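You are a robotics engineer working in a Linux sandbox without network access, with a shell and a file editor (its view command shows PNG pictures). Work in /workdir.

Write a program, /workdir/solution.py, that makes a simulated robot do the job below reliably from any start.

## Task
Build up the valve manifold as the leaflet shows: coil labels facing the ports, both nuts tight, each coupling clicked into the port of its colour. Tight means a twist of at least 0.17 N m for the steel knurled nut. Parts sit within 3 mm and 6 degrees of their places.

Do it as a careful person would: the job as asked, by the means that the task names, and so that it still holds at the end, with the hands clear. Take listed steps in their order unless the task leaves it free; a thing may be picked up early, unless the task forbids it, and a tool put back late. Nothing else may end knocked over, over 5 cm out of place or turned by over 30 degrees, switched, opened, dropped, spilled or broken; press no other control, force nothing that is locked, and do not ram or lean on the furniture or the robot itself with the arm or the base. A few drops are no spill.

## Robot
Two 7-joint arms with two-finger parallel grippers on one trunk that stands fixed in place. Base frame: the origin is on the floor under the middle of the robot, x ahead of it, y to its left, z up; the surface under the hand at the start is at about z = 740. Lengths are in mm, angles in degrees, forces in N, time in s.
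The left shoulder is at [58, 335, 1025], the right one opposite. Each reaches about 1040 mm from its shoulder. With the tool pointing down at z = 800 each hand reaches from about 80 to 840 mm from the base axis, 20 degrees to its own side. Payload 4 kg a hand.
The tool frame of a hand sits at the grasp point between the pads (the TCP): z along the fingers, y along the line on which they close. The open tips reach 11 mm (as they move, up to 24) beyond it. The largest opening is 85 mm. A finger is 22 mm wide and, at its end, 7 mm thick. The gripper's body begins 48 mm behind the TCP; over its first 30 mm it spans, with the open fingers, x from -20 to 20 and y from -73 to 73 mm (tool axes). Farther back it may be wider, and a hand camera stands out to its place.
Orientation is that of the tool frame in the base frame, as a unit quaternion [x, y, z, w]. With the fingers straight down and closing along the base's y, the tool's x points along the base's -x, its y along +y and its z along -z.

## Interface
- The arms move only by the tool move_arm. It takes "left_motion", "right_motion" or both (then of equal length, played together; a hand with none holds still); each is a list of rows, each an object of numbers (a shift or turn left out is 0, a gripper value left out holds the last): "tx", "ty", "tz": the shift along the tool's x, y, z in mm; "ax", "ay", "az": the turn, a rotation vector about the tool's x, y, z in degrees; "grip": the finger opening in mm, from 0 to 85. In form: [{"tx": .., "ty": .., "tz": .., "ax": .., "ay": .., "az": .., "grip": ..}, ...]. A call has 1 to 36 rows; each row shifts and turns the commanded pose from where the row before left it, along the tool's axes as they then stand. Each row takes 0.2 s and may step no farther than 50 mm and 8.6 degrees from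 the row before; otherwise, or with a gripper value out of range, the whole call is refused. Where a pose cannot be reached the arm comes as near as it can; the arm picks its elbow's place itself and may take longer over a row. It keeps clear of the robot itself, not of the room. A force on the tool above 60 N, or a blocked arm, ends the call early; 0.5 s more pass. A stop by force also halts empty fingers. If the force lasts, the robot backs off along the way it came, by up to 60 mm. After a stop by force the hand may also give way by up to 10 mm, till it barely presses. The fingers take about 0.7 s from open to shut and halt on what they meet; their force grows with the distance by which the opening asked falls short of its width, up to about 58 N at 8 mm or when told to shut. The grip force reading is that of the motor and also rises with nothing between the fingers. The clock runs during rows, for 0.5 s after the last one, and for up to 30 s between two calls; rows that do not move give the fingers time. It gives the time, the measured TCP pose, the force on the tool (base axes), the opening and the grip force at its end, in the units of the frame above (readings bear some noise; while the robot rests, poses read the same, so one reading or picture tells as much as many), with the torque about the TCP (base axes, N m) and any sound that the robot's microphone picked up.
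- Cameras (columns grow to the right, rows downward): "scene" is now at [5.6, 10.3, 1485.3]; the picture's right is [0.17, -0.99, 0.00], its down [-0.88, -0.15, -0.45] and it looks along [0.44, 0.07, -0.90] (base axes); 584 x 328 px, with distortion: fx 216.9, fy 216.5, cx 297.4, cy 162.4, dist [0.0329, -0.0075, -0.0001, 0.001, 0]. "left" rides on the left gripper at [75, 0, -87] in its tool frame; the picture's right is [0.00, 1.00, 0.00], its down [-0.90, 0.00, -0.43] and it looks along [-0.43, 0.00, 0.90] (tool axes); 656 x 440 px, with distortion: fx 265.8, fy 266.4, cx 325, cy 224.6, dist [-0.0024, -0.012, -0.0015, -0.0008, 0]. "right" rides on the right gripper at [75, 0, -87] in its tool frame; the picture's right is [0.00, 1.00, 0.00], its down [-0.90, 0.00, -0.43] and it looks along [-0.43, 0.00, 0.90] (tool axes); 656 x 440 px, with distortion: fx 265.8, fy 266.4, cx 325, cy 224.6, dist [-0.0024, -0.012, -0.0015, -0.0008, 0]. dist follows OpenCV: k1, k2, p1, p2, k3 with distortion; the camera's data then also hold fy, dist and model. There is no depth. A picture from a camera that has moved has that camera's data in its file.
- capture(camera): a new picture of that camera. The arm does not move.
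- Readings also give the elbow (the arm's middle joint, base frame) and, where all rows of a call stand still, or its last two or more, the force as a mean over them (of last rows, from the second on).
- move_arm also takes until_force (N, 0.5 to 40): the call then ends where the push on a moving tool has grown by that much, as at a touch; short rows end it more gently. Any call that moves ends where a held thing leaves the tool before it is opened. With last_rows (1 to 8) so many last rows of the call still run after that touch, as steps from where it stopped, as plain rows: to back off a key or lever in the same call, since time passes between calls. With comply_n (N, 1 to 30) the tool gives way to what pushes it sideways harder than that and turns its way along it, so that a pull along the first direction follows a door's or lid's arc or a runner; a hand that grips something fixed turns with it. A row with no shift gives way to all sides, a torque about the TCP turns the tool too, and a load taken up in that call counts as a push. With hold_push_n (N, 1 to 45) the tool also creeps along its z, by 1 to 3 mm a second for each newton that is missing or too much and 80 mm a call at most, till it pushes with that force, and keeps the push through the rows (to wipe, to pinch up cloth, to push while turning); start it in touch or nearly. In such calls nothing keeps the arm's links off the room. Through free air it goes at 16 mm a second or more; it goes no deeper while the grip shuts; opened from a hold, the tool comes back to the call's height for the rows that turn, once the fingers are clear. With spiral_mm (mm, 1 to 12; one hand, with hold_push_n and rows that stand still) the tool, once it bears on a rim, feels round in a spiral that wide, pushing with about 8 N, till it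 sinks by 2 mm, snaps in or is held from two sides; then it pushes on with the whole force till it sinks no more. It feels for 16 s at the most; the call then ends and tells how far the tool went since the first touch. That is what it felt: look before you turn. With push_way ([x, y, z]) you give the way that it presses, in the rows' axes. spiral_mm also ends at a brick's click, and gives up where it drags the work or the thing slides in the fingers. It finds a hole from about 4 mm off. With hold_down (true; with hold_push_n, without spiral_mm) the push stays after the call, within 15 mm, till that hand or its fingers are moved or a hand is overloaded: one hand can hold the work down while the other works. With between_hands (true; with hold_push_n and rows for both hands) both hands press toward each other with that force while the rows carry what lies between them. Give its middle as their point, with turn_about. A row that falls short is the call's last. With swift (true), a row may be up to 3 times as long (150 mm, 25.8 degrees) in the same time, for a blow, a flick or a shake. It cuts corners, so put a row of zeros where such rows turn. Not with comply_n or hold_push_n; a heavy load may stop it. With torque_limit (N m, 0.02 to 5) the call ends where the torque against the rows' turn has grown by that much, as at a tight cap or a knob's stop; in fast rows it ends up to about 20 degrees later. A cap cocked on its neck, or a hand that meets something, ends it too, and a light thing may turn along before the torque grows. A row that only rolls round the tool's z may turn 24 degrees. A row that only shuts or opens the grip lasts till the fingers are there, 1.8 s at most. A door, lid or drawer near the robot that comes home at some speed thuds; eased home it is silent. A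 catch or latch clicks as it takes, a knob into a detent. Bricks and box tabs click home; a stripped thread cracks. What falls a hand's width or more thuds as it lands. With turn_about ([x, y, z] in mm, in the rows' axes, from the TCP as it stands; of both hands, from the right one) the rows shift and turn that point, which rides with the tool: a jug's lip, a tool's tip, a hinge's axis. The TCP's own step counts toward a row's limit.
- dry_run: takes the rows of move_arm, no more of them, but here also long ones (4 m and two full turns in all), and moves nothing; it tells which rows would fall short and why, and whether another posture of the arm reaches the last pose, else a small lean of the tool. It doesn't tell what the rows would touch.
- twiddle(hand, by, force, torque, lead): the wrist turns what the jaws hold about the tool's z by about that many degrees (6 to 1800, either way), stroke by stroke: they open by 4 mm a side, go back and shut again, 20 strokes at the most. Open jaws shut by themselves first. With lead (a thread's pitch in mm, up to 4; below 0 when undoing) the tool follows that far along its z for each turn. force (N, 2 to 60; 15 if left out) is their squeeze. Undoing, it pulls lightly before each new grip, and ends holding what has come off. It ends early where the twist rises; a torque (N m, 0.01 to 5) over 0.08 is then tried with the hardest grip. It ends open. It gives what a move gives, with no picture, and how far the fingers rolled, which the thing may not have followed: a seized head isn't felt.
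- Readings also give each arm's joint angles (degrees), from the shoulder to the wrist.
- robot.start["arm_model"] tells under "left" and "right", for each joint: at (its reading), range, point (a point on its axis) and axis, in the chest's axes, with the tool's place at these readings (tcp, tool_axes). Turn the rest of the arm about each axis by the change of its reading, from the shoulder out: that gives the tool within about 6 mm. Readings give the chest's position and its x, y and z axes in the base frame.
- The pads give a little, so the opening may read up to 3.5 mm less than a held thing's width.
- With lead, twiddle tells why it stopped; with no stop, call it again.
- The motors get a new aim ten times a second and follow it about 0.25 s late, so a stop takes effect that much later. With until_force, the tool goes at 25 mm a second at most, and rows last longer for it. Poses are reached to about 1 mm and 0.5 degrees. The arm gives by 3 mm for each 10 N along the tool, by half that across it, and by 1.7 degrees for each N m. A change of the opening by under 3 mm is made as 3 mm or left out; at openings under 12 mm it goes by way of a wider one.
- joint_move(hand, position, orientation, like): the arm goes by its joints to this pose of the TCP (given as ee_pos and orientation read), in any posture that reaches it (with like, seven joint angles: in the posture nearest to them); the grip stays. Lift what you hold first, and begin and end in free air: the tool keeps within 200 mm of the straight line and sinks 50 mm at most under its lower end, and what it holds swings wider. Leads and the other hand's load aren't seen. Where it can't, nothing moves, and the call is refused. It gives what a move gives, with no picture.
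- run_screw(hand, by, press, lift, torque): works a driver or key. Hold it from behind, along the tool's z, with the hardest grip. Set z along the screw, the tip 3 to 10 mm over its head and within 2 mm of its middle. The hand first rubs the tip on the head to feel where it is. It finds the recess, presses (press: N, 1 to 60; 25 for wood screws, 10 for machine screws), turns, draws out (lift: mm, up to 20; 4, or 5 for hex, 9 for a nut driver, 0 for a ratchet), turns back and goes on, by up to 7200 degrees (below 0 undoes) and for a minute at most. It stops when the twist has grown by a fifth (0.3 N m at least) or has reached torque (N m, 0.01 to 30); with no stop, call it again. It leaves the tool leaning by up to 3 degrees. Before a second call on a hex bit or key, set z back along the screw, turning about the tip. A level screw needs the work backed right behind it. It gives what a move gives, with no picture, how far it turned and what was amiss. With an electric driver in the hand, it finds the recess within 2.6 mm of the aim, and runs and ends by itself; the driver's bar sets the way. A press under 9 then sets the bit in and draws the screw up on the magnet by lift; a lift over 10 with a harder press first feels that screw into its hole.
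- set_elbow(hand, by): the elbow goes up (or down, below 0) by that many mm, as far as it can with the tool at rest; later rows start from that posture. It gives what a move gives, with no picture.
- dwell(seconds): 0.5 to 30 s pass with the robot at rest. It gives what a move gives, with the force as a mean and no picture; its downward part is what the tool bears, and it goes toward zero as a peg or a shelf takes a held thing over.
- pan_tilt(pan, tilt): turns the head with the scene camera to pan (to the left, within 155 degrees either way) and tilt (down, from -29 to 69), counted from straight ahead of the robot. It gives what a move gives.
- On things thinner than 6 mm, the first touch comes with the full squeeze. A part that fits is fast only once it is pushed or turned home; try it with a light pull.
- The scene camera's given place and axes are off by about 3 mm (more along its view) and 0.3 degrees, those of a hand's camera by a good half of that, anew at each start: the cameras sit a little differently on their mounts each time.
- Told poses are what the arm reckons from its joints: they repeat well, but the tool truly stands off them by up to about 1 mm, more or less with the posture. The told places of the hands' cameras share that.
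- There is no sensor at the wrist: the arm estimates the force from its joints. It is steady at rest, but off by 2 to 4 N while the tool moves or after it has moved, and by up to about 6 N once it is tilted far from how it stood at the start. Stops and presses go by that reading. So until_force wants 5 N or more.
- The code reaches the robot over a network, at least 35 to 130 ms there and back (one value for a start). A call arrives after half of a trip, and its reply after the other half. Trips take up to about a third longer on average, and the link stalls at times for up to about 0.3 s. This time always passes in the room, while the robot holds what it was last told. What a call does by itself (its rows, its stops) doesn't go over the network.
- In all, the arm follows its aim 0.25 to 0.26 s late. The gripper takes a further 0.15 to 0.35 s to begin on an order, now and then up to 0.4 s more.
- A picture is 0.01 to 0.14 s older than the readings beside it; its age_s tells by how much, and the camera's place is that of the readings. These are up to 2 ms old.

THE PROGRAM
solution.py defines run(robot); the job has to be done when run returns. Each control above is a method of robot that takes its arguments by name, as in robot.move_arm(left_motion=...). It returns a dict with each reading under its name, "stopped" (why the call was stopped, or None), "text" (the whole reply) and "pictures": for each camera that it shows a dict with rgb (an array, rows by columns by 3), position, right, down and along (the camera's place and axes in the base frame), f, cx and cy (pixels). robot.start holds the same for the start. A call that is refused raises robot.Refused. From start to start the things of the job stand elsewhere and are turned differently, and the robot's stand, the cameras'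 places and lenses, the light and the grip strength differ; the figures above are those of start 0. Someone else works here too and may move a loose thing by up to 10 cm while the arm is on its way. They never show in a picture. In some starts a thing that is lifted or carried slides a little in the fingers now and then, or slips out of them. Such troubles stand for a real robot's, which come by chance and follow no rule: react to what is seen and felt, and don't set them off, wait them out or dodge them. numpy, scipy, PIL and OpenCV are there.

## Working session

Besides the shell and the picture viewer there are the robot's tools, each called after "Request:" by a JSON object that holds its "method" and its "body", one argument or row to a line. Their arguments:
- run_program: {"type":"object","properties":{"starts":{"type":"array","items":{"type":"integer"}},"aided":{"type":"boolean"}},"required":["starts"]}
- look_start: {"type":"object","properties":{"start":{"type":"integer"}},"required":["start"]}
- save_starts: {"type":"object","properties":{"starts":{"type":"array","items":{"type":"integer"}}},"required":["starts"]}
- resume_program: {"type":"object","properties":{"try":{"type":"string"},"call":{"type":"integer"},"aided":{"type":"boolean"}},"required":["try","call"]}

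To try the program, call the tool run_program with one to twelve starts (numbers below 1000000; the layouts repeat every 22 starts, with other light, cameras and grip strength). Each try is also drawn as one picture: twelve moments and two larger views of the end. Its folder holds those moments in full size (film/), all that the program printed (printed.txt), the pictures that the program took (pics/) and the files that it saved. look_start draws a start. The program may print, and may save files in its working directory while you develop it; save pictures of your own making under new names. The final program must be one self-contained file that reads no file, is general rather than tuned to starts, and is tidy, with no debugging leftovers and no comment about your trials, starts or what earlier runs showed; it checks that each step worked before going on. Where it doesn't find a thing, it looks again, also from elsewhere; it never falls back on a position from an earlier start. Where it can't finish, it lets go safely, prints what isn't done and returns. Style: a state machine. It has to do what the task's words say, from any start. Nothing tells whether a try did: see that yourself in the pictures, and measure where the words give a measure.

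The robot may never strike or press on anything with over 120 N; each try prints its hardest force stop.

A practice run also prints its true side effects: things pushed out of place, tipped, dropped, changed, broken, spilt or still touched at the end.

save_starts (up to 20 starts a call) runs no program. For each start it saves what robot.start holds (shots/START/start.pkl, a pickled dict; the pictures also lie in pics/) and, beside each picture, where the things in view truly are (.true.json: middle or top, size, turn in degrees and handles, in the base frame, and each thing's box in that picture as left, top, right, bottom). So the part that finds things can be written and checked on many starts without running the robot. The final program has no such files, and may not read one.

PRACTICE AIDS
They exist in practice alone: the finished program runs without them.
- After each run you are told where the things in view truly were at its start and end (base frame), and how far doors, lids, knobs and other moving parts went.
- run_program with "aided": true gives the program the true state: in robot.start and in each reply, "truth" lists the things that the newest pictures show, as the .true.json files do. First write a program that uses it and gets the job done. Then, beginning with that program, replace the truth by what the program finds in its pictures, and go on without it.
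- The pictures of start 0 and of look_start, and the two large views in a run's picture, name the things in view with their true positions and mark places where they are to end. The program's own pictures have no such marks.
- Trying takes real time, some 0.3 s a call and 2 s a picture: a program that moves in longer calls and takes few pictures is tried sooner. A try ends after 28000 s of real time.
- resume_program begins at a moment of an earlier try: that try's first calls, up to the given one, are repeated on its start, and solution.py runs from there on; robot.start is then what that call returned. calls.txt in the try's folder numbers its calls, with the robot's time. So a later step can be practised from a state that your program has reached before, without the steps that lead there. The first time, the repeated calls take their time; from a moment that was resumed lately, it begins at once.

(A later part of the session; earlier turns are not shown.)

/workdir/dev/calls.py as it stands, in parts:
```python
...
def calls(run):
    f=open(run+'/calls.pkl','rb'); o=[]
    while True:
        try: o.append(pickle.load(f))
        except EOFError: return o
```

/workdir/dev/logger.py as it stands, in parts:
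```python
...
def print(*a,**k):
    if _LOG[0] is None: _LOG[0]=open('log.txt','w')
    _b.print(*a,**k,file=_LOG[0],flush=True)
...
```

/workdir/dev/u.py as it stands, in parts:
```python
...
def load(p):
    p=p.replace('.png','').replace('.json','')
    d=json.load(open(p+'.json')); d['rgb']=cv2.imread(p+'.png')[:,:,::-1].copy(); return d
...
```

```bash
cd /workdir && cat src/70_job.py
```

```text
# ---------------------------------------------------------------- the job

SURVEY_XS, SURVEY_YS = (380, 510, 640), (-570, -400, -230, -60, 110, 280)
OVERTRAVEL = 8.0                    # a part is sent this far past its place, so that it is sure to land
TAPS = sorted(grid(np.arange(-3, 4) * 1.8, (-1.5, 0, 1.5), [0]), key=lambda tap: norm(tap * (1, 1.9, 0)))[:17]
ENOUGH_EVIDENCE = 0.2
NUT_TORQUE = 0.3                    # N m; tight is 0.17
CLICK_FORCE = 45.0                  # N, the most that a push fit needs
MOST_HITCHES, MOST_MOVES = 10, 25   # in one task


def square(point, half):
    return point[:2] - half, point[:2] + half


@dataclass(eq=False)
class Slot:
    """A part's place on the manifold."""
    kind: Kind
    seat: np.ndarray
    stand_off: float = 0.0          # how far above the seat the part is set on, to be screwed or pushed home
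    proud: float = 0.0              # how far above the seat it stands now
    thing: Thing = None

    @property
    def place(self):
        return shift(z=self.proud if self.thing else self.stand_off) @ self.seat


@dataclass(eq=False)
class Task:
    verb: str
    slot: Slot
    first_state: object
    hitches: int = 0
    moves: int = 0
    done: bool = False


class Job:
    """The state machine: each state is a method that returns the next state."""

    def __init__(self, robot):
        link = Link(robot)
        self.arms = [Arm(link, "left"), Arm(link, "right")]
        self.bench = Bench()
        self.pilot = Pilot(self.arms, self.bench)
        self.planner = Planner(self.arms, self.bench)
        self.tasks = [Task("find the manifold", None, self.survey)]
        self.slots = []
        self.gone = []              # things that are no longer where they were
        self.transfer = None
        self.reach = None           # where a hand last went down among the parts
        self.load = None            # the part in the hand, in the tool's frame

    @property
    def task(self):
        return next((task for task in self.tasks if not task.done), None)

    @property
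    def slot(self):
        return self.task.slot

    def run(self):
        state = self.resume
        while state:
            try:
                state = state()
            except Hitch as hitch:
                print(f"Hitch: {hitch}")
                self.task.hitches += 1
                state = self.recover if self.task.hitches < 1.5 * MOST_HITCHES else self.finish

    def resume(self):
        if not self.task or self.task.hitches > MOST_HITCHES or self.task.moves > MOST_MOVES:
            return self.finish
        return self.search if self.gone else self.task.first_state

    def next_task(self):
        self.task.done, self.planner.failures, self.bench.clutter = True, [], []
        return self.resume

    # -- finding things

    def survey(self):
        bench, views = self.bench, []
        for offset in ((0, 0, 0), (-60, -80, 0)):
            views += self.pilot.look_over(grid(SURVEY_XS, SURVEY_YS, [bench.height]) + offset)
            for arm in self.arms:
                arm.camera.pose = MOUNT
                calibrate(arm.camera, [view for view in views if view.camera is arm.camera][:6], arm.opening)
            bench.find_manifold(views)
            if bench.manifold:
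                break
        else:
            raise Hitch("the manifold is not to be seen")
        bench.find_leaflet(views)
        self.pilot.mark_lanes()
        views += self.pilot.look_over(grid([bench.area[1][0] - 110], SURVEY_YS, [bench.height]))
        bench.find_leaflet(views)           # only the last views show where it ends
        self.sift(views, bench.area, tidy=True)
        self.list_tasks()
        return self.next_task

    def list_tasks(self):
        """The leaflet's steps, in its order."""
        block = self.bench.manifold[0].pose
        stack = [Slot(kind, block @ shift(0, y, z) @ turn(-90 * Z))
                 for kind, z in ((PLUNGER, -14), (TUBE, -5), (COIL, 0)) for y in STATIONS]
        stack.append(Slot(BAR, block @ shift(z=36) @ turn(90 * Z)))
        first, second = (Slot(NUT, block @ shift(0, y, 48), stand_off=6.2) for y in STUDS)
        couplings = [Slot(kind, block @ shift(PORT_X, self.bench.ports[kind.colour], -11.5), stand_off=8) for kind in COUPLINGS]
        self.slots = [*stack, first, second, *couplings]
        for slot in stack:
            self.tasks.append(Task("fit", slot, self.choose))
            if slot.kind is PLUNGER:
                self.tasks.append(Task("check", slot, self.check_plunger))
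        self.tasks += [Task("square up", slot, self.check_coil) for slot in stack if slot.kind is COIL]
        self.tasks += [Task("fit", first, self.choose), Task("run down", first, self.run_down), Task("fit", second, self.choose)]
        self.tasks += [Task("tighten", slot, self.tighten) for slot in (second, first, second)]
        for slot in couplings:
            self.tasks += [Task("fit", slot, self.choose), Task("click in", slot, self.press)]
        self.tasks.append(Task("check the assembly", None, self.inspect))

    def sift(self, views, area, tidy=False):
        """Seeks the missing things in the views, and looks closer at those in doubt; after a mishap, that is all of them."""
        for thing in self.bench.seek(views, area, GOOD_MATCH if tidy else np.inf, tidy):
            if thing.kind in self.bench.missing() and self.bench.has_room_for(thing):
                nearby = square(thing.middle, thing.shape.reach + (110 if tidy else 35))
                self.bench.seek(self.pilot.look_round(thing, 190), nearby, FAIR_MATCH, tidy)

    def lose(self, thing):
        """Notes that a thing is no longer where it was."""
        self.bench.things = [other for other in self.bench.things if other is not thing]
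        self.gone.append(thing)

    def doubt_coils(self, spot):
        """Has the bare coils near the spot looked at again: something that fell there may have turned them on their tubes."""
        if not any(slot.thing for slot in self.slots if slot.kind is BAR):
            for task in self.tasks:
                task.done &= not (task.slot and task.slot.kind is COIL and norm(task.slot.seat[:3, 3] - spot) < 140)

    def search(self):
        """Looks for what is missing: round where it was last, then all over the bench. It may have knocked other things."""
        bench = self.bench
        if self.gone:
            last = np.r_[self.gone.pop().middle[:2], bench.height]
            points, area, then = last + ring(80, 5), square(last, 200), self.search
            self.doubt_coils(last)
            if bench.clutter and self.task.hitches % 2 == 0:        # what misled there may do so again
                return self.search
        else:
            wider = 0, 320 * (self.task.hitches % 2)                # a round part may roll to the bench's end
            (near, right), (far, left) = area = bench.area[0] - wider, bench.area[1]
            points = grid(np.linspace(near + 90, far - 90, 5), np.arange(right + 70, left, 153), [bench.height])
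            points, then = points + ring(40, 5)[self.task.hitches % 5], self.resume
        if bench.missing():
            views = self.pilot.look_over(points, 235)
            bench.review(views, area, FAIR_MATCH)
            self.sift(views, area)
        return then

    # -- moving a part

    def choose(self):
        if self.slot.thing:
            return self.examine
        kind = self.slot.kind
        self.transfer = self.planner.next_transfer(kind, self.slot.place)
        if not self.transfer:
            self.bench.clutter = [thing for thing in self.bench.loose() if thing.kind is kind]
            for thing in self.bench.clutter:
                self.lose(thing)
            raise Hitch(f"no {kind.name} is found within reach")
        self.task.moves += 1
        return self.approach if self.transfer.thing.sure else self.identify

    def identify(self):
        """Finds out from close by which end of a part is which."""
        thing = self.transfer.thing
        for distance in (150, 165, 180):
            self.bench.orient(thing, self.pilot.look_round(thing, distance))
            self.expect(thing)
            if thing.evidence > ENOUGH_EVIDENCE:
                break
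        thing.sure = True
        return self.choose

    @property
    def least_match(self):
        """Under this a thing counts as gone; it sinks with each hitch, in case the thing only shows badly."""
        return POOR_MATCH * 0.85 ** self.task.hitches

    def expect(self, thing):
        if thing.match < self.least_match * thing.kind.plainness:
            self.lose(thing)
            raise Hitch(f"the {thing.kind.name} is not where it was")

    def look_about(self):
        """Takes a picture, and checks that the things near the hand are where they were."""
        view = self.reach.arm.look(self.load)
        self.gone += self.bench.review([view], square(self.reach.tool[:3, 3], 125), self.least_match)
        return view

    def hover(self, reach):
        self.pilot.travel(reach.arm, reach.tool, HOVER, self.load, None if self.load else reach.opening)
        self.reach = reach
        return self.look_about()

    def approach(self):
        thing, pick = self.transfer.thing, self.transfer.pick
        arm, hold = pick.arm, inverse(thing.pose) @ pick.tool
        views = [self.hover(pick)]
        if self.gone:
            raise Hitch(f"the {self.gone[0].kind.name} is not where it was")
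        for height in (25, 0):
            self.bench.pinpoint(thing, views)
            self.expect(thing)
            if self.planner.room(shift(z=2) @ thing.pose @ hold, pick.opening, self.bench.obstacles(but=thing)).min() < -1:
                raise Hitch(f"there is no room for the fingers at the {thing.kind.name}")
            if arm.lower(shift(z=height) @ thing.pose @ hold, step=5) > 2.5:
                raise Hitch(f"the fingers met something over the {thing.kind.name}")
            views.append(arm.look())
        self.bench.pinpoint(thing, views)
        if thing.kind.plainness == 1:
            self.expect(thing)
        pick.tool = thing.pose @ hold
        return self.grasp

    def grasp(self):
        thing, pick = self.transfer.thing, self.transfer.pick
        self.bench.things.remove(thing)
        self.load = Body(thing.shape, inverse(pick.grasp.hold))
        pick.arm.grip(0)
        if not self.holds_part():
            if pick.arm.opening < 3 and thing.kind.colour == "steel":
                self.bench.clutter.append(copy(thing))
            raise Hitch(f"the fingers missed the {thing.kind.name}")
        miss = inverse(pick.arm.pose) @ pick.tool           # the pads take up what there is of it across them
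        self.load.pose = twist((miss[0, 3], 0, miss[2, 3], 0, rotvec(miss)[1], 0)) @ self.load.pose
        pick.arm.lift(HOVER)
        return self.carry

    def holds_part(self):
        pick = self.transfer.pick
        return abs(pick.arm.opening - pick.grasp.width) < (14 if pick.grasp.skewed else 2.5)

    def carry(self):
        put, kind = self.transfer.put, self.transfer.thing.kind
        view = self.hover(put)
        if not self.holds_part():
            raise Hitch(f"the {kind.name} has slipped out")
        if not self.transfer.home:
            return self.put_down
        if kind.lead_in < 10 and has_slid(view):            # so short a way in can't be felt without knowing the grasp
            raise Hitch(f"the {kind.name} has slid in the fingers")
        put.tool = self.bench.as_seen(put.tool @ inverse(put.grasp.hold), view) @ put.grasp.hold
        return self.insert

    def descend(self, height):
        """Brings the part in the hand to just over that height above its goal; returns the tool's pose at the goal."""
        put = self.transfer.put
        goal = put.tool @ inverse(self.load.pose @ put.grasp.hold)
        for spare in (10, 5):
            put.arm.move(shift(z=height + spare) @ goal, step=12)
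        return goal

    def put_down(self):
        thing, put = self.transfer.thing, self.transfer.put
        put.arm.lower(shift(z=-OVERTRAVEL) @ self.descend(0), step=2)
        self.let_go(put.tool @ inverse(put.grasp.hold))
        thing.sure = thing.evidence > 2 * ENOUGH_EVIDENCE
        self.look_about()
        return self.resume

    def insert(self):
        """Lowers the part into its place; where it lands on a rim, it is tried again a little to one side."""
        thing, arm, slot = self.transfer.thing, self.transfer.put.arm, self.slot
        goal = self.descend(thing.kind.lead_in)
        for tap in apply(turn((heading(goal[:3, 1]) - 90) * Z), TAPS):
            short = arm.lower(shift(*tap - OVERTRAVEL * Z) @ goal, step=2) - OVERTRAVEL
            if short < 2 - OVERTRAVEL and slot.stand_off:
                thing.sure, thing.evidence = False, -ENOUGH_EVIDENCE
                raise Hitch(f"the {thing.kind.name} goes in too far, as if it were upside down")
            if short < thing.kind.drop_in + min(1, self.task.hitches):
                slot.thing, slot.proud, thing.fitted = thing, slot.stand_off, True
                self.let_go(slot.place)
                return self.verify
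            arm.lift(arm.pose[2, 3] - arm.aim[2, 3] + 5)
        raise Hitch(f"the {thing.kind.name} does not go into its place")

    def let_go(self, pose):
        """Eases the push, opens the fingers and rises, leaving the part at that pose."""
        thing, put = self.transfer.thing, self.transfer.put
        put.arm.follow([shift(z=put.arm.pose[2, 3] - put.arm.aim[2, 3]) @ put.arm.aim])
        put.arm.grip(put.opening)
        thing.pose, self.load = pose, None
        self.bench.things.append(thing)
        put.arm.lift(HOVER)

    def sits(self, slot, views, rises=(0,)):
        """Whether the views show the slot's part in its place; and the part as they show it."""
        place = self.bench.as_seen(slot.place, views[0]) if views else slot.place
        part = self.bench.on_axis(slot.thing, place, views, rises)
        off = inverse(place) @ part.pose
        part.pose = slot.place @ off
        askew = angle(off[:3, 2], Z) - self.task.hitches / 2 if slot.kind is PLUNGER else abs(rotvec(off)[2])
        return part.match > FAIR_MATCH and off[2, 3] < 2.8 + slot.proud / 5 and askew < 4.5, part

    def verify(self):
        return self.next_task if self.sits(self.slot, [self.reach.arm.look()])[0] else self.examine

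    def examine(self):
        """Looks from all sides at a part that may not be in its place. If it isn't, the work on it is done again."""
        slot, thing = self.slot, self.slot.thing
        sits, part = self.sits(slot, self.pilot.look_round(thing), np.arange(0, 22, 3) - slot.proud)
        if sits:
            return self.next_task
        if part.match > FAIR_MATCH and slot.kind is PLUNGER and part.pose[2, 3] < slot.seat[2, 3] + 7:
            thing.pose = part.pose
            return self.straighten
        if part.match > FAIR_MATCH and self.task.first_state != self.choose:
            slot.proud, thing.pose = max(0, part.pose[2, 3] - slot.seat[2, 3]), part.pose
            raise Hitch(f"the {thing.kind.name} stands {slot.proud:.1f} mm over its seat")
        self.reopen(slot, part.pose)
        if part.match <= FAIR_MATCH:
            self.lose(thing)
        raise Hitch(f"the {thing.kind.name} does not sit in its place")

    def reopen(self, slot, pose):
        """Counts the slot's part as a loose one at that pose, and the work on the slot as undone."""
        slot.thing.fitted, slot.thing.pose, slot.thing = False, pose, None
        for task in self.tasks:
            task.done &= task.slot is not slot

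    def look_from_ports(self):
        return self.pilot.look_over(apply(self.slot.seat, grid((-30, 30), [PORT_X], [20])), 200)

    def check_plunger(self):
        """A plunger on its head goes in just as well, but it shows its black seal."""
        slot, views = self.slot, self.look_from_ports()
        place = self.bench.as_seen(slot.place, views[0]) if views else slot.place
        top = apply(self.bench.on_axis(slot.thing, place, views).end_for_end().pose, ring(1.5, 6))
        if colour_shares(top, views, ())["black"].mean() < 0.6 or self.task.hitches > 3:
            return self.next_task
        self.task.hitches += 1
        slot.thing.sure, slot.thing.evidence = True, 1.0
        self.reopen(slot, slot.thing.end_for_end().pose)
        raise Hitch("the plunger stands on its head")

    def check_coil(self):
        """A coil may turn as the bar settles on it."""
        sits, part = self.sits(self.slot, self.look_from_ports())
        if sits or part.match < FAIR_MATCH or self.task.hitches > 3:
            return self.next_task
        self.slot.thing.pose = part.pose
        return self.straighten

    # -- fastening

    def come_down_on(self, grasp, lean=None):
        """Brings the open fingers down round the part in the slot, leaning if it does; returns the arm."""
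        slot, choice = self.slot, [grasp, replace(grasp, hold=turn(180 * Z) @ grasp.hold)]
        reach = cheapest(self.planner.reaches(choice, slot.kind, slot.place, self.bench.obstacles(but=slot.thing)))
        if not reach:
            raise Hitch(f"the {slot.kind.name} can't be reached from above")
        view, hold = self.hover(reach), inverse(slot.place) @ reach.tool
        place = self.bench.as_seen(slot.place, view)
        if lean is None:
            lean = rotvec(inverse(place) @ self.bench.on_axis(slot.thing, place, [view]).pose)
        reach.tool, goal = place @ hold, place @ turn(lean * (norm(lean) > 4)) @ hold
        reach.arm.move(shift(z=22) @ goal, step=12)
        if reach.arm.lower(goal, step=4) > 4:
            raise Hitch(f"the fingers met something over the {slot.kind.name}")
        return reach.arm

    def straighten(self):
        """Rights a plunger that is wedged aslant in its seat, or a coil that has turned on its tube."""
        slot = self.slot
        arm = self.come_down_on(SQUARING_GRASPS[slot.kind], rotvec(inverse(slot.place) @ slot.thing.pose))
        arm.grip(0)
        arm.move(self.reach.tool, step=4)
        arm.grip(self.reach.opening)
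        arm.lift(HOVER)
        slot.thing.pose = slot.place
        self.task.hitches += 1
        return self.resume

    def turn_nut(self, arm, way):
        """Turns the nut down by about that many mm; tells whether it got tight.

        The hand creeps with each new grip, so it is set back on the nut after every few strokes."""
        slot, lowest = self.slot, self.reach.tool[:3, 3] - self.slot.proud * Z
        for _ in range(9):
            rolled, tight = arm.twiddle(min(600, way / THREAD_PITCH * 360), NUT_TORQUE)
            way -= rolled / 360 * THREAD_PITCH
            slot.proud = 0 if tight else max(0, slot.proud - rolled / 360 * THREAD_PITCH)
            if tight or way < 0.2:
                break
            arm.grip(NUT_GRASP.width + 12)
            arm.move(shift(*lowest + slot.proud * Z - arm.aim[:3, 3]) @ arm.aim, step=3)
        slot.thing.pose = slot.place
        arm.lift(HOVER)
        return tight

    def run_down(self):
        """Leaves the nut a little short of the bar, which would tip if one nut were tight before the other is on."""
        self.turn_nut(self.come_down_on(NUT_GRASP), max(0.1, self.slot.proud - 0.7))
        return self.verify

    def tighten(self):
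        if not self.turn_nut(self.come_down_on(NUT_GRASP), self.slot.proud + 3):
            raise Hitch("the nut does not get tight")
        return self.verify

    def press(self):
        """The finger tips, shut on the barb, stand the coupling upright and push on its shoulder till it clicks."""
        arm = self.come_down_on(BARB_GRASP)
        arm.grip(0)
        on_barb, clicked = abs(arm.opening - BARB_GRASP.width) < 3, False
        if on_barb:
            arm.move(self.reach.tool, step=4)
            clicked = arm.push(CLICK_FORCE + 6)
            self.slot.proud = max(0, self.slot.proud + arm.pose[2, 3] - self.reach.tool[2, 3])
        arm.grip(self.reach.opening)
        arm.lift(HOVER)
        if on_barb and not clicked and self.task.hitches < 3:
            raise Hitch(f"the {self.slot.kind.name} did not click")
        self.slot.proud, self.slot.thing.pose = 0, self.slot.seat
        return self.verify if clicked else self.examine

    # -- ending

    def inspect(self):
        views = self.pilot.look_over([apply(self.bench.manifold[0].pose, (PORT_X, y, 20)) for y in (110, 35, -35, -110)], 200)
        amiss = [slot for slot in self.slots if slot.kind not in (PLUNGER, TUBE) and not self.sits(slot, views)[0]]
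        for task in self.tasks:
            task.done = task.slot not in amiss
        return self.finish

    def back_off(self):
        """Raises any hand that is down among the parts."""
        for arm in self.arms:
            if not self.pilot.is_clear(arm, [arm.pose], self.load, margin=15):
                arm.lift(HOVER)

    def recover(self):
        """Gets the hands free and clear. A part still held is put down; one that fell is looked for."""
        transfer = self.transfer
        if transfer:
            self.planner.failures.append(transfer.pick)
        if self.load and self.holds_part():
            self.back_off()
            aside = self.planner.set_aside(transfer.thing, [transfer.pick]) if transfer.home or transfer.put is transfer.pick else None
            self.transfer = aside or Transfer(0, transfer.thing, transfer.pick, transfer.pick, False)
            return self.carry
        if self.load:
            thing, arm = transfer.thing, transfer.pick.arm
            thing.pose, self.load = arm.pose @ self.load.pose, None
            arm.grip(min(transfer.pick.opening, transfer.put.opening))
            if transfer.home and norm((thing.pose - self.slot.place)[:2, 3]) < 12:
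                self.slot.thing, self.slot.proud, thing.fitted = thing, self.slot.stand_off, True
                thing.pose = self.slot.place
                self.bench.things.append(thing)
                self.back_off()
                return self.examine
            self.lose(thing)
        elif self.reach and self.reach.arm.opening < self.reach.opening - 5:
            self.reach.arm.grip(self.reach.opening)
        self.back_off()
        return self.search if self.slots and self.task.hitches <= MOST_HITCHES else self.resume

    def finish(self):
        """Lets go of what is still held, takes the hands away and tells how far the job got."""
        with suppress(Hitch):
            if self.load:
                arm = self.transfer.pick.arm
                arm.lower(shift(z=self.bench.height - arm.aim[2, 3]) @ arm.aim, step=4)
                self.let_go(arm.pose @ self.load.pose)
        for arm in self.arms:
            with suppress(Hitch):
                self.back_off()
                self.pilot.park(arm)
        for task in self.tasks:
            if not task.done:
                print(f"Not done: {task.verb} {task.slot.kind.name if task.slot else ''}")
        if not self.task:
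            print("The manifold is built up.")


def run(robot):
    Job(robot).run()
```

```bash
cd /workdir && cat > solution.py <<'E'
def run(robot):
    print(robot.start["text"])
E
```

```text
(no output)
```

Request:
{"method": "resume_program", "body": {
  "try": "048_start619",
  "call": 2,
  "aided": true
}}

```text
start 619: the program ran to its end; ended at 6 s after 0 calls; force stops 0; side effects: none; picture: runs/049_start619/film.png
truly, at the start (base frame, mm): valve plunger middle [390.0, 43.0, 758.0], turned 82.0 degrees; brass core tube middle [774.0, -102.0, 765.0], turned 8.0 degrees; black solenoid coil middle [453.0, -142.0, 758.0], turned -19.0 degrees; valve plunger middle [605.0, 247.0, 763.0], turned 125.0 degrees; brass core tube middle [485.0, 27.0, 765.0], turned 54.0 degrees; black solenoid coil middle [707.0, -404.0, 758.0], turned -169.0 degrees; valve plunger middle [541.0, 66.0, 758.0], turned 47.0 degrees; brass core tube middle [528.0, -50.0, 765.0], turned 111.0 degrees; black solenoid coil middle [495.0, -431.0, 758.0], turned -158.0 degrees; red clamp bar middle [695.0, -30.0, 746.0], turned 101.0 degrees; blue outlet coupling middle [459.0, 166.0, 748.0], turned 27.0 degrees; red outlet coupling middle [616.0, 107.0, 748.0], turned 86.0 degrees; green outlet coupling middle [484.0, 284.0, 748.0], turned 119.0 degrees; steel knurled nut middle [555.0, -410.0, 748.0], turned 170.0 degrees; steel knurled nut middle [686.0, -237.0, 748.0], turned 40.0 degrees; valve parts holder middle [612.0, 195.0, 749.0], turned -108.0 degrees
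truly, at the end (base frame, mm): valve plunger middle [390.0, 43.0, 758.0], turned 82.0 degrees; brass core tube middle [774.0, -102.0, 765.0], turned 8.0 degrees; black solenoid coil middle [453.0, -142.0, 758.0], turned -19.0 degrees; valve plunger middle [605.0, 247.0, 763.0], turned 125.0 degrees; brass core tube middle [485.0, 27.0, 765.0], turned 54.0 degrees; black solenoid coil middle [707.0, -404.0, 758.0], turned -169.0 degrees; valve plunger middle [541.0, 66.0, 758.0], turned 47.0 degrees; brass core tube middle [528.0, -50.0, 765.0], turned 111.0 degrees; black solenoid coil middle [495.0, -431.0, 758.0], turned -158.0 degrees; red clamp bar middle [695.0, -30.0, 746.0], turned 101.0 degrees; blue outlet coupling middle [459.0, 166.0, 748.0], turned 27.0 degrees; red outlet coupling middle [616.0, 107.0, 748.0], turned 86.0 degrees; green outlet coupling middle [484.0, 284.0, 748.0], turned 119.0 degrees; steel knurled nut middle [555.0, -410.0, 748.0], turned 170.0 degrees; steel knurled nut middle [686.0, -237.0, 748.0], turned 40.0 degrees; valve parts holder middle [612.0, 195.0, 749.0], turned -108.0 degrees
time: 6.0
left_ee_pos: [477.9, 259.8, 1053.3]
left_orientation: [-0.001, 1.0, -0.001, 0.001]
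left_contact_force: [0.0, 0.6, 0.0]
left_mean force: [0.02, 0.56, 0.06]
left_ft_torque: [-0.07, -0.03, -0.08]
left_opening: 85.2
left_gripper_force: 0.0
left_joint angles: [140.0, -45.8, 83.1, 87.8, 45.8, 96.4, 126.7]
left_elbow: [294.8, 513.0, 1322.9]
right_ee_pos: [379.9, -589.9, 1009.7]
right_orientation: [0.965, 0.261, -0.001, -0.002]
right_contact_force: [0.8, 1.0, 0.8]
right_mean force: [0.77, 0.99, 0.71]
right_ft_torque: [-0.15, 0.3, 0.03]
right_opening: 85.2
right_gripper_force: 0.1
right_joint angles: [-28.0, 16.4, 14.9, 94.4, -4.4, 70.1, 74.1]
right_elbow: [163.9, -390.9, 1428.1]
left joints allow a turn about the tool's z of: [60.0, -340.0]
chest position: [-0.1, 0.2, 1024.8]
chest axes: [[1.0, 0.0, 0.0], [0.0, 1.0, 0.0], [0.0, 0.0, 1.0]]
head pan, tilt: [-7.3, 53.6]
```

Request:
{"method": "resume_program", "body": {
  "try": "048_start619",
  "call": 3,
  "aided": true
}}

```text
start 619: the program ran to its end; ended at 8 s after 0 calls; force stops 0; side effects: none; picture: runs/050_start619/film.png
truly, at the start (base frame, mm): valve plunger middle [390.0, 43.0, 758.0], turned 82.0 degrees; brass core tube middle [774.0, -102.0, 765.0], turned 8.0 degrees; black solenoid coil middle [453.0, -142.0, 758.0], turned -19.0 degrees; valve plunger middle [605.0, 247.0, 763.0], turned 125.0 degrees; brass core tube middle [485.0, 27.0, 765.0], turned 54.0 degrees; black solenoid coil middle [707.0, -404.0, 758.0], turned -169.0 degrees; valve plunger middle [541.0, 66.0, 758.0], turned 47.0 degrees; brass core tube middle [528.0, -50.0, 765.0], turned 111.0 degrees; black solenoid coil middle [495.0, -431.0, 758.0], turned -158.0 degrees; red clamp bar middle [695.0, -30.0, 746.0], turned 101.0 degrees; blue outlet coupling middle [459.0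, 166.0, 748.0], turned 27.0 degrees; red outlet coupling middle [616.0, 107.0, 748.0], turned 86.0 degrees; green outlet coupling middle [484.0, 284.0, 748.0], turned 119.0 degrees; steel knurled nut middle [555.0, -410.0, 748.0], turned 170.0 degrees; steel knurled nut middle [686.0, -237.0, 748.0], turned 40.0 degrees; valve parts holder middle [612.0, 195.0, 749.0], turned -108.0 degrees
truly, at the end (base frame, mm): valve plunger middle [390.0, 43.0, 758.0], turned 82.0 degrees; brass core tube middle [774.0, -102.0, 765.0], turned 8.0 degrees; black solenoid coil middle [453.0, -142.0, 758.0], turned -19.0 degrees; valve plunger middle [605.0, 247.0, 763.0], turned 125.0 degrees; brass core tube middle [485.0, 27.0, 765.0], turned 54.0 degrees; black solenoid coil middle [707.0, -404.0, 758.0], turned -169.0 degrees; valve plunger middle [541.0, 66.0, 758.0], turned 47.0 degrees; brass core tube middle [528.0, -50.0, 765.0], turned 111.0 degrees; black solenoid coil middle [495.0, -431.0, 758.0], turned -158.0 degrees; red clamp bar middle [695.0, -30.0, 746.0], turned 101.0 degrees; blue outlet coupling middle [459.0, 166.0, 748.0], turned 27.0 degrees; red outlet coupling middle [616.0, 107.0, 748.0], turned 86.0 degrees; green outlet coupling middle [484.0, 284.0, 748.0], turned 119.0 degrees; steel knurled nut middle [555.0, -410.0, 748.0], turned 170.0 degrees; steel knurled nut middle [686.0, -237.0, 748.0], turned 40.0 degrees; valve parts holder middle [612.0, 195.0, 749.0], turned -108.0 degrees
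time: 8.1
left_ee_pos: [465.8, 272.3, 1098.9]
left_orientation: [-0.119, 0.991, -0.032, 0.043]
left_contact_force: [-1.0, 0.0, -1.5]
left_ft_torque: [-0.12, -0.18, 0.06]
left_opening: 85.2
left_gripper_force: 0.1
left_joint angles: [130.3, -40.6, 76.2, 88.6, 42.1, 94.2, 116.6]
left_elbow: [241.8, 529.0, 1347.8]
right_ee_pos: [380.4, -589.9, 1009.1]
right_orientation: [0.965, 0.261, -0.002, -0.002]
right_contact_force: [-2.2, 2.0, 0.8]
right_ft_torque: [-0.21, -0.26, -0.14]
right_opening: 85.2
right_gripper_force: 0.1
right_joint angles: [-27.9, 16.4, 14.9, 94.4, -4.4, 70.0, 74.1]
right_elbow: [164.0, -390.9, 1427.8]
the left upper arm leant on something, up to 28 N
chest position: [-0.1, -0.0, 1024.8]
chest axes: [[1.0, 0.0, -0.0001], [0.0, 1.0, 0.0002], [0.0001, -0.0002, 1.0]]
head pan, tilt: [-7.3, 53.6]
stops so far: 1
stopped (left hand): the arm was blocked; the commanded pose is now the measured one
```

Request:
{"method": "resume_program", "body": {
  "try": "048_start619",
  "call": 7,
  "aided": true
}}

```text
start 619: the program ran to its end; ended at 14 s after 0 calls; force stops 0; side effects: none; picture: runs/051_start619/film.png
truly, at the start (base frame, mm): valve plunger middle [390.0, 43.0, 758.0], turned 82.0 degrees; brass core tube middle [774.0, -102.0, 765.0], turned 8.0 degrees; black solenoid coil middle [453.0, -142.0, 758.0], turned -19.0 degrees; valve plunger middle [605.0, 247.0, 763.0], turned 125.0 degrees; brass core tube middle [485.0, 27.0, 765.0], turned 54.0 degrees; black solenoid coil middle [707.0, -404.0, 758.0], turned -169.0 degrees; valve plunger middle [541.0, 66.0, 758.0], turned 47.0 degrees; brass core tube middle [528.0, -50.0, 765.0], turned 111.0 degrees; black solenoid coil middle [495.0, -431.0, 758.0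], turned -158.0 degrees; red clamp bar middle [695.0, -30.0, 746.0], turned 101.0 degrees; blue outlet coupling middle [459.0, 166.0, 748.0], turned 27.0 degrees; red outlet coupling middle [616.0, 107.0, 748.0], turned 86.0 degrees; green outlet coupling middle [484.0, 284.0, 748.0], turned 119.0 degrees; steel knurled nut middle [555.0, -410.0, 748.0], turned 170.0 degrees; steel knurled nut middle [686.0, -237.0, 748.0], turned 40.0 degrees; valve parts holder middle [612.0, 195.0, 749.0], turned -108.0 degrees
truly, at the end (base frame, mm): valve plunger middle [390.0, 43.0, 758.0], turned 82.0 degrees; brass core tube middle [774.0, -102.0, 765.0], turned 8.0 degrees; black solenoid coil middle [453.0, -142.0, 758.0], turned -19.0 degrees; valve plunger middle [605.0, 247.0, 763.0], turned 125.0 degrees; brass core tube middle [485.0, 27.0, 765.0], turned 54.0 degrees; black solenoid coil middle [707.0, -404.0, 758.0], turned -169.0 degrees; valve plunger middle [541.0, 66.0, 758.0], turned 47.0 degrees; brass core tube middle [528.0, -50.0, 765.0], turned 111.0 degrees; black solenoid coil middle [495.0, -431.0, 758.0], turned -158.0 degrees; red clamp bar middle [695.0, -30.0, 746.0], turned 101.0 degrees; blue outlet coupling middle [459.0, 166.0, 748.0], turned 27.0 degrees; red outlet coupling middle [616.0, 107.0, 748.0], turned 86.0 degrees; green outlet coupling middle [484.0, 284.0, 748.0], turned 119.0 degrees; steel knurled nut middle [555.0, -410.0, 748.0], turned 170.0 degrees; steel knurled nut middle [686.0, -237.0, 748.0], turned 40.0 degrees; valve parts holder middle [612.0, 195.0, 749.0], turned -108.0 degrees
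time: 13.6
left_ee_pos: [459.9, 269.1, 1115.8]
left_orientation: [-0.133, 0.988, -0.042, 0.059]
left_contact_force: [-0.7, 0.0, 0.3]
left_ft_torque: [0.05, 0.03, -0.05]
left_opening: 85.2
left_gripper_force: 0.1
left_joint angles: [125.8, -34.8, 77.5, 88.6, 36.8, 90.3, 119.6]
left_elbow: [205.8, 515.0, 1373.8]
right_ee_pos: [380.2, -589.9, 1009.3]
right_orientation: [0.965, 0.261, -0.001, -0.001]
right_contact_force: [-1.6, 0.0, 0.4]
right_ft_torque: [0.13, -0.07, -0.02]
right_opening: 85.2
right_gripper_force: 0.1
right_joint angles: [-28.0, 16.4, 14.9, 94.4, -4.4, 70.0, 74.1]
right_elbow: [164.0, -391.9, 1427.8]
the left upper arm leant on something, up to 46 N
chest position: [-0.1, 0.2, 1024.8]
chest axes: [[1.0, 0.0, 0.0], [0.0, 1.0, 0.0], [0.0, 0.0, 1.0]]
head pan, tilt: [-7.3, 53.6]
hardest press of base, trunk or arm so far: 45 N
stops so far: 3
stopped (left hand): the arm was blocked; the commanded pose is now the measured one
```

```bash
cd /workdir && cp solution_clean_047.py solution.py
```

```text
(no output)
```

```bash
cd /workdir && cmp solution.py solution_clean_047.py; grep -n "wall" src/*.py; grep -l "leant" runs/*/log.txt; ls shots | wc -l; cat > dev/postures.py <<'E'
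import pickle,glob,os,numpy as np,sys
rows=[]
for f in sorted(glob.glob('shots/*/start.pkl'),key=lambda f:int(f.split('/')[1])):
    s=pickle.load(open(f,'rb')); n=int(f.split('/')[1])
    if len(sys.argv)>1 and n<int(sys.argv[1]): continue
    print(n,*[f"{a[0]}{[round(j) for j in s[a+'_joint angles']]} e{[round(j) for j in s[a+'_elbow']]}".replace(', ',',') for a in('left','right')])
E
python3 dev/postures.py
```

```text
src/45_bench.py:50:        self.height, self.wall = 740.0, 490.0
src/45_bench.py:101:            self.height, self.wall = block.pose[2, 3] - BLOCK_HEIGHT, block.pose[1, 3] + 700
src/55_travel.py:13:        """Keeps each arm off the other's berth, and the left one off the wall."""
src/55_travel.py:15:            arm.kinematics.lane = [-340, self.bench.wall - 90] if arm.side > 0 else [-1080, 140]
runs/015_start0/log.txt
33
0 l[-19,23,-46,81,17,83,153] e[209,390,1414] r[-11,29,-46,77,20,82,146] e[254,-374,1396]
1 l[-9,32,-48,78,23,81,142] e[273,372,1385] r[-4,19,-42,85,13,80,142] e[193,-347,1424]
2 l[-6,26,-36,78,15,81,150] e[240,356,1404] r[-34,33,-72,87,31,82,141] e[240,-461,1382]
3 l[-41,36,-74,87,34,83,146] e[234,494,1371] r[12,24,-29,82,12,77,138] e[225,-302,1411]
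4 l[9,20,-29,74,10,88,143] e[198,314,1422] r[-36,20,-75,88,19,87,142] e[162,-418,1423]
5 l[-9,17,-45,82,12,85,145] e[176,355,1429] r[-20,20,-59,86,17,84,141] e[185,-384,1423]
6 l[8,20,-30,73,10,90,143] e[197,316,1422] r[-24,17,-61,83,15,88,144] e[164,-386,1429]
7 l[8,35,-33,68,18,82,141] e[296,302,1372] r[-34,33,-72,89,32,81,140] e[239,-465,1381]
8 l[-17,29,-50,83,22,79,146] e[247,395,1396] r[-16,30,-53,80,24,82,144] e[255,-394,1392]
9 l[0,15,-30,87,7,81,149] e[163,336,1433] r[-3,16,-37,79,9,88,147] e[168,-343,1431]
10 l[17,26,-26,80,11,77,138] e[233,285,1406] r[-44,37,-85,90,37,87,137] e[231,-509,1365]
11 l[7,18,-28,79,8,85,145] e[186,320,1426] r[-27,18,-64,87,16,85,143] e[167,-396,1427]
12 l[9,18,-25,84,8,79,146] e[188,316,1425] r[-32,34,-70,89,32,80,140] e[248,-459,1379]
13 l[21,24,-19,78,8,80,140] e[222,274,1409] r[28,20,56,86,-17,82,-152] e[198,-266,1417]
14 l[12,19,-24,77,8,86,144] e[194,307,1423] r[-45,32,-82,88,32,87,143] e[205,-492,1385]
15 l[5,17,-29,81,8,84,146] e[183,325,1427] r[-28,31,-68,80,29,87,142] e[244,-438,1387]
16 l[-12,25,-40,83,16,78,151] e[231,372,1407] r[-28,18,-64,90,16,82,144] e[164,-397,1427]
17 l[12,19,-24,74,8,88,144] e[194,306,1423] r[-35,20,-75,85,19,90,142] e[164,-416,1424]
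18 l[4,20,-36,74,12,89,142] e[200,327,1422] r[-47,23,-90,87,23,93,138] e[161,-455,1414]
19 l[10,19,-27,79,9,84,144] e[195,313,1423] r[-17,29,-52,80,23,82,145] e[251,-395,1394]
20 l[0,12,-28,82,5,88,153] e[143,336,1437] r[-27,32,-68,80,30,86,141] e[251,-436,1384]
21 l[0,24,-42,85,16,78,137] e[224,336,1412] r[-52,35,-91,90,35,90,141] e[196,-524,1373]
22 l[-2,20,-38,87,12,78,142] e[196,341,1423] r[-7,32,-46,76,22,81,142] e[274,-365,1386]
23 l[-10,31,-48,76,23,83,142] e[269,373,1387] r[-9,31,-46,80,22,78,143] e[269,-371,1388]
44 l[-2,21,-23,82,8,79,160] e[206,342,1419] r[-33,33,-70,89,31,80,140] e[243,-460,1381]
45 l[-12,30,-48,80,22,79,144] e[260,381,1391] r[-2,20,-40,84,13,81,142] e[197,-343,1422]
400 l[10,20,-28,72,9,90,143] e[197,312,1422] r[-29,27,-60,85,23,81,148] e[218,-427,1403]
409 l[20,36,-21,53,12,92,143] e[294,249,1365] r[31,29,67,84,-27,85,-144] e[243,-230,1390]
412 l[-6,30,-42,75,20,83,145] e[264,358,1392] r[0,17,-36,80,10,86,145] e[180,-338,1428]
515 l[6,14,-25,77,6,90,150] e[163,325,1433] r[-38,35,-83,82,34,93,139] e[239,-485,1373]
517 l[7,18,-29,73,8,91,145] e[185,321,1427] r[-39,33,-66,86,30,80,151] e[230,-478,1380]
518 l[3,17,-31,81,9,84,145] e[182,329,1428] r[123,-26,78,92,25,93,136] e[167,-475,1405]
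520 l[13,21,-24,80,8,81,143] e[204,303,1419] r[-41,34,-82,84,34,91,140] e[227,-488,1378]
```

Request:
{"method": "save_starts", "body": {
  "starts": [619,613,900,901,902,903,904,905,906,907,908,909,910,911,912,913,914,915,916,917]
}}

```text
shots/619: start.pkl, pics/000_scene.true.json, pics/000_right.true.json, pics/000_left.true.json
shots/613: start.pkl, pics/000_scene.true.json, pics/000_right.true.json, pics/000_left.true.json
shots/900: start.pkl, pics/000_scene.true.json, pics/000_right.true.json, pics/000_left.true.json
shots/901: start.pkl, pics/000_scene.true.json, pics/000_right.true.json, pics/000_left.true.json
shots/902: start.pkl, pics/000_scene.true.json, pics/000_right.true.json, pics/000_left.true.json
shots/903: start.pkl, pics/000_scene.true.json, pics/000_right.true.json, pics/000_left.true.json
shots/904: start.pkl, pics/000_scene.true.json, pics/000_right.true.json, pics/000_left.true.json
shots/905: start.pkl, pics/000_scene.true.json, pics/000_right.true.json, pics/000_left.true.json
shots/906: start.pkl, pics/000_scene.true.json, pics/000_right.true.json, pics/000_left.true.json
shots/907: start.pkl, pics/000_scene.true.json, pics/000_right.true.json, pics/000_left.true.json
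shots/908: start.pkl, pics/000_scene.true.json, pics/000_right.true.json, pics/000_left.true.json
shots/909: start.pkl, pics/000_scene.true.json, pics/000_right.true.json, pics/000_left.true.json
shots/910: start.pkl, pics/000_scene.true.json, pics/000_right.true.json, pics/000_left.true.json
shots/911: start.pkl, pics/000_scene.true.json, pics/000_right.true.json, pics/000_left.true.json
shots/912: start.pkl, pics/000_scene.true.json, pics/000_right.true.json, pics/000_left.true.json
shots/913: start.pkl, pics/000_scene.true.json, pics/000_right.true.json, pics/000_left.true.json
shots/914: start.pkl, pics/000_scene.true.json, pics/000_right.true.json, pics/000_left.true.json
shots/915: start.pkl, pics/000_scene.true.json, pics/000_right.true.json, pics/000_left.true.json
shots/916: start.pkl, pics/000_scene.true.json, pics/000_right.true.json, pics/000_left.true.json
shots/917: start.pkl, pics/000_scene.true.json, pics/000_right.true.json, pics/000_left.true.json
```

Request:
{"method": "save_starts", "body": {
  "starts": [918,919,920,921,922,923,924,925,926,927,928,929,930,931,932,933,934,935,936,937]
}}

```text
shots/918: start.pkl, pics/000_scene.true.json, pics/000_right.true.json, pics/000_left.true.json
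shots/919: start.pkl, pics/000_scene.true.json, pics/000_right.true.json, pics/000_left.true.json
shots/920: start.pkl, pics/000_scene.true.json, pics/000_right.true.json, pics/000_left.true.json
shots/921: start.pkl, pics/000_scene.true.json, pics/000_right.true.json, pics/000_left.true.json
shots/922: start.pkl, pics/000_scene.true.json, pics/000_right.true.json, pics/000_left.true.json
shots/923: start.pkl, pics/000_scene.true.json, pics/000_right.true.json, pics/000_left.true.json
shots/924: start.pkl, pics/000_scene.true.json, pics/000_right.true.json, pics/000_left.true.json
shots/925: start.pkl, pics/000_scene.true.json, pics/000_right.true.json, pics/000_left.true.json
shots/926: start.pkl, pics/000_scene.true.json, pics/000_right.true.json, pics/000_left.true.json
shots/927: start.pkl, pics/000_scene.true.json, pics/000_right.true.json, pics/000_left.true.json
shots/928: start.pkl, pics/000_scene.true.json, pics/000_right.true.json, pics/000_left.true.json
shots/929: start.pkl, pics/000_scene.true.json, pics/000_right.true.json, pics/000_left.true.json
shots/930: start.pkl, pics/000_scene.true.json, pics/000_right.true.json, pics/000_left.true.json
shots/931: start.pkl, pics/000_scene.true.json, pics/000_right.true.json, pics/000_left.true.json
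shots/932: start.pkl, pics/000_scene.true.json, pics/000_right.true.json, pics/000_left.true.json
shots/933: start.pkl, pics/000_scene.true.json, pics/000_right.true.json, pics/000_left.true.json
shots/934: start.pkl, pics/000_scene.true.json, pics/000_right.true.json, pics/000_left.true.json
shots/935: start.pkl, pics/000_scene.true.json, pics/000_right.true.json, pics/000_left.true.json
shots/936: start.pkl, pics/000_scene.true.json, pics/000_right.true.json, pics/000_left.true.json
shots/937: start.pkl, pics/000_scene.true.json, pics/000_right.true.json, pics/000_left.true.json
```

Request:
{"method": "save_starts", "body": {
  "starts": [938,939,940,941,942,943,944,945,946,947,948,949,950,951,952,953,954,955,956,957]
}}

```text
shots/938: start.pkl, pics/000_scene.true.json, pics/000_right.true.json, pics/000_left.true.json
shots/939: start.pkl, pics/000_scene.true.json, pics/000_right.true.json, pics/000_left.true.json
shots/940: start.pkl, pics/000_scene.true.json, pics/000_right.true.json, pics/000_left.true.json
shots/941: start.pkl, pics/000_scene.true.json, pics/000_right.true.json, pics/000_left.true.json
shots/942: start.pkl, pics/000_scene.true.json, pics/000_right.true.json, pics/000_left.true.json
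shots/943: start.pkl, pics/000_scene.true.json, pics/000_right.true.json, pics/000_left.true.json
shots/944: start.pkl, pics/000_scene.true.json, pics/000_right.true.json, pics/000_left.true.json
shots/945: start.pkl, pics/000_scene.true.json, pics/000_right.true.json, pics/000_left.true.json
shots/946: start.pkl, pics/000_scene.true.json, pics/000_right.true.json, pics/000_left.true.json
shots/947: start.pkl, pics/000_scene.true.json, pics/000_right.true.json, pics/000_left.true.json
shots/948: start.pkl, pics/000_scene.true.json, pics/000_right.true.json, pics/000_left.true.json
shots/949: start.pkl, pics/000_scene.true.json, pics/000_right.true.json, pics/000_left.true.json
shots/950: start.pkl, pics/000_scene.true.json, pics/000_right.true.json, pics/000_left.true.json
shots/951: start.pkl, pics/000_scene.true.json, pics/000_right.true.json, pics/000_left.true.json
shots/952: start.pkl, pics/000_scene.true.json, pics/000_right.true.json, pics/000_left.true.json
shots/953: start.pkl, pics/000_scene.true.json, pics/000_right.true.json, pics/000_left.true.json
shots/954: start.pkl, pics/000_scene.true.json, pics/000_right.true.json, pics/000_left.true.json
shots/955: start.pkl, pics/000_scene.true.json, pics/000_right.true.json, pics/000_left.true.json
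shots/956: start.pkl, pics/000_scene.true.json, pics/000_right.true.json, pics/000_left.true.json
shots/957: start.pkl, pics/000_scene.true.json, pics/000_right.true.json, pics/000_left.true.json
```

```bash
cd /workdir; cat > dev/postures.py <<'E'
import pickle,glob,os,numpy as np,sys
n_all=0
for f in sorted(glob.glob('shots/*/start.pkl'),key=lambda f:int(f.split('/')[1])):
    s=pickle.load(open(f,'rb')); n=int(f.split('/')[1]); n_all+=1
    if len(sys.argv)>1 and n<int(sys.argv[1]): continue
    for a in('left','right'):
        j=s[a+'_joint angles']; e=s[a+'_elbow']
        if j[1]<5 or j[5]<5 or abs(j[0])>60 or (a=='left' and e[1]>430) or abs(e[1])<215 or abs(j[4])>60:
            print(n,n%22,a,[round(x) for x in j],'e',[round(x) for x in e],'tcp',[round(x) for x in s[a+'_ee_pos']])
print(n_all)
E
python3 dev/postures.py
```

```text
3 3 left [-41, 36, -74, 87, 34, 83, 146] e [234, 494, 1371] tcp [490, 314, 1028]
518 12 right [123, -26, 78, 92, 25, 93, 136] e [167, -475, 1405] tcp [387, -248, 1115]
619 3 left [140, -46, 83, 88, 46, 96, 127] e [295, 513, 1323] tcp [478, 260, 1053]
905 3 left [46, 27, 70, 94, -26, 77, -152] e [203, 198, 1398] tcp [476, 336, 1016]
914 12 right [122, -26, 77, 93, 26, 93, 135] e [166, -479, 1404] tcp [384, -253, 1115]
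927 3 left [-40, 35, -78, 92, 34, 82, 139] e [232, 489, 1374] tcp [465, 281, 1022]
939 15 left [-27, 32, -68, 81, 30, 86, 140] e [252, 437, 1384] tcp [491, 233, 1056]
93
```

```bash
cd /workdir && cat > dev/vocab.py <<'E'
import pickle,glob,re,collections,numpy as np
C=collections.Counter(); worst=[]
for f in sorted(glob.glob('runs/*/calls.pkl')):
    ey=-1e9; wall=None
    try:
        with open(f.replace('calls','states'),'rb') as h:
            while True:
                s=pickle.load(h)
                if s.get('block'): wall=np.array(s['block'][0])[1,3]+700; break
    except Exception: pass
    with open(f,'rb') as h:
        while True:
            try: r=pickle.load(h)
            except Exception: break
            L=r[-1]
            if not isinstance(L,dict): continue
            if 'left_elbow' in L: ey=max(ey,L['left_elbow'][1])
            for l in L.get('text','').split('\n'):
                if not l.startswith(('time','left_','right_','chest','head pan','left joints allow','right joints allow')):
                    C[re.sub(r'-?[\d.]+','N',l)[:130]]+=1
    if wall: worst.append((round(wall-ey),f.split('/')[1]))
for k,v in C.most_common(60): print(v,k)
print(sorted(worst)[:12],len(worst))
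E
python3 dev/vocab.py
```

```text
18958 taken
657 stopped in row N (right hand): the force on the tool changed by as much as was asked; the commanded pose now lies on the row's lin
361 fingers rolled: N
361 strokes: N
196 stopped in row N (left hand): the force on the tool changed by as much as was asked; the commanded pose now lies on the row's line
170 heard: snap
117 stopped: the twist at the wrist rose to the torque asked for
109 hardest press of base, trunk or arm so far: N N
91 stops so far: N, the hardest at N N
22 stopped in row N (right hand): the held thing left the tool; the commanded pose is now the measured one
17 heard: thud
12 stopped in row N (left hand): the held thing left the tool; the commanded pose is now the measured one
9 the left upper arm leant on something, up to N N
8 stops so far: N
8 stopped: the jaws are shut, and hold nothing
3 stopped (left hand): the held thing left the tool; the commanded pose is now the measured one
2 stopped in row N (right hand): the force on the tool passed its limit at N N (the readings are from after the stop); the commanded
2 stopped in row N (left hand): the force on the tool passed its limit at N N (the readings are from after the stop); the commanded 
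2 heard: thud, thud, thud
2 stopped: the grip shut on nothing
1 stopped in row N (left hand): the arm was blocked (upper arm on something outside); the commanded pose is now the measured one
1 heard: thud, thud
[(67, '015_start0'), (76, '020_start122'), (88, '017_start3'), (88, '021_start201'), (91, '016_start12'), (96, '015_start3'), (96, '016_start3'), (116, '023_start139'), (117, '023_start219'), (119, '019_start101'), (119, '022_start215'), (120, '016_start21')] 91
```

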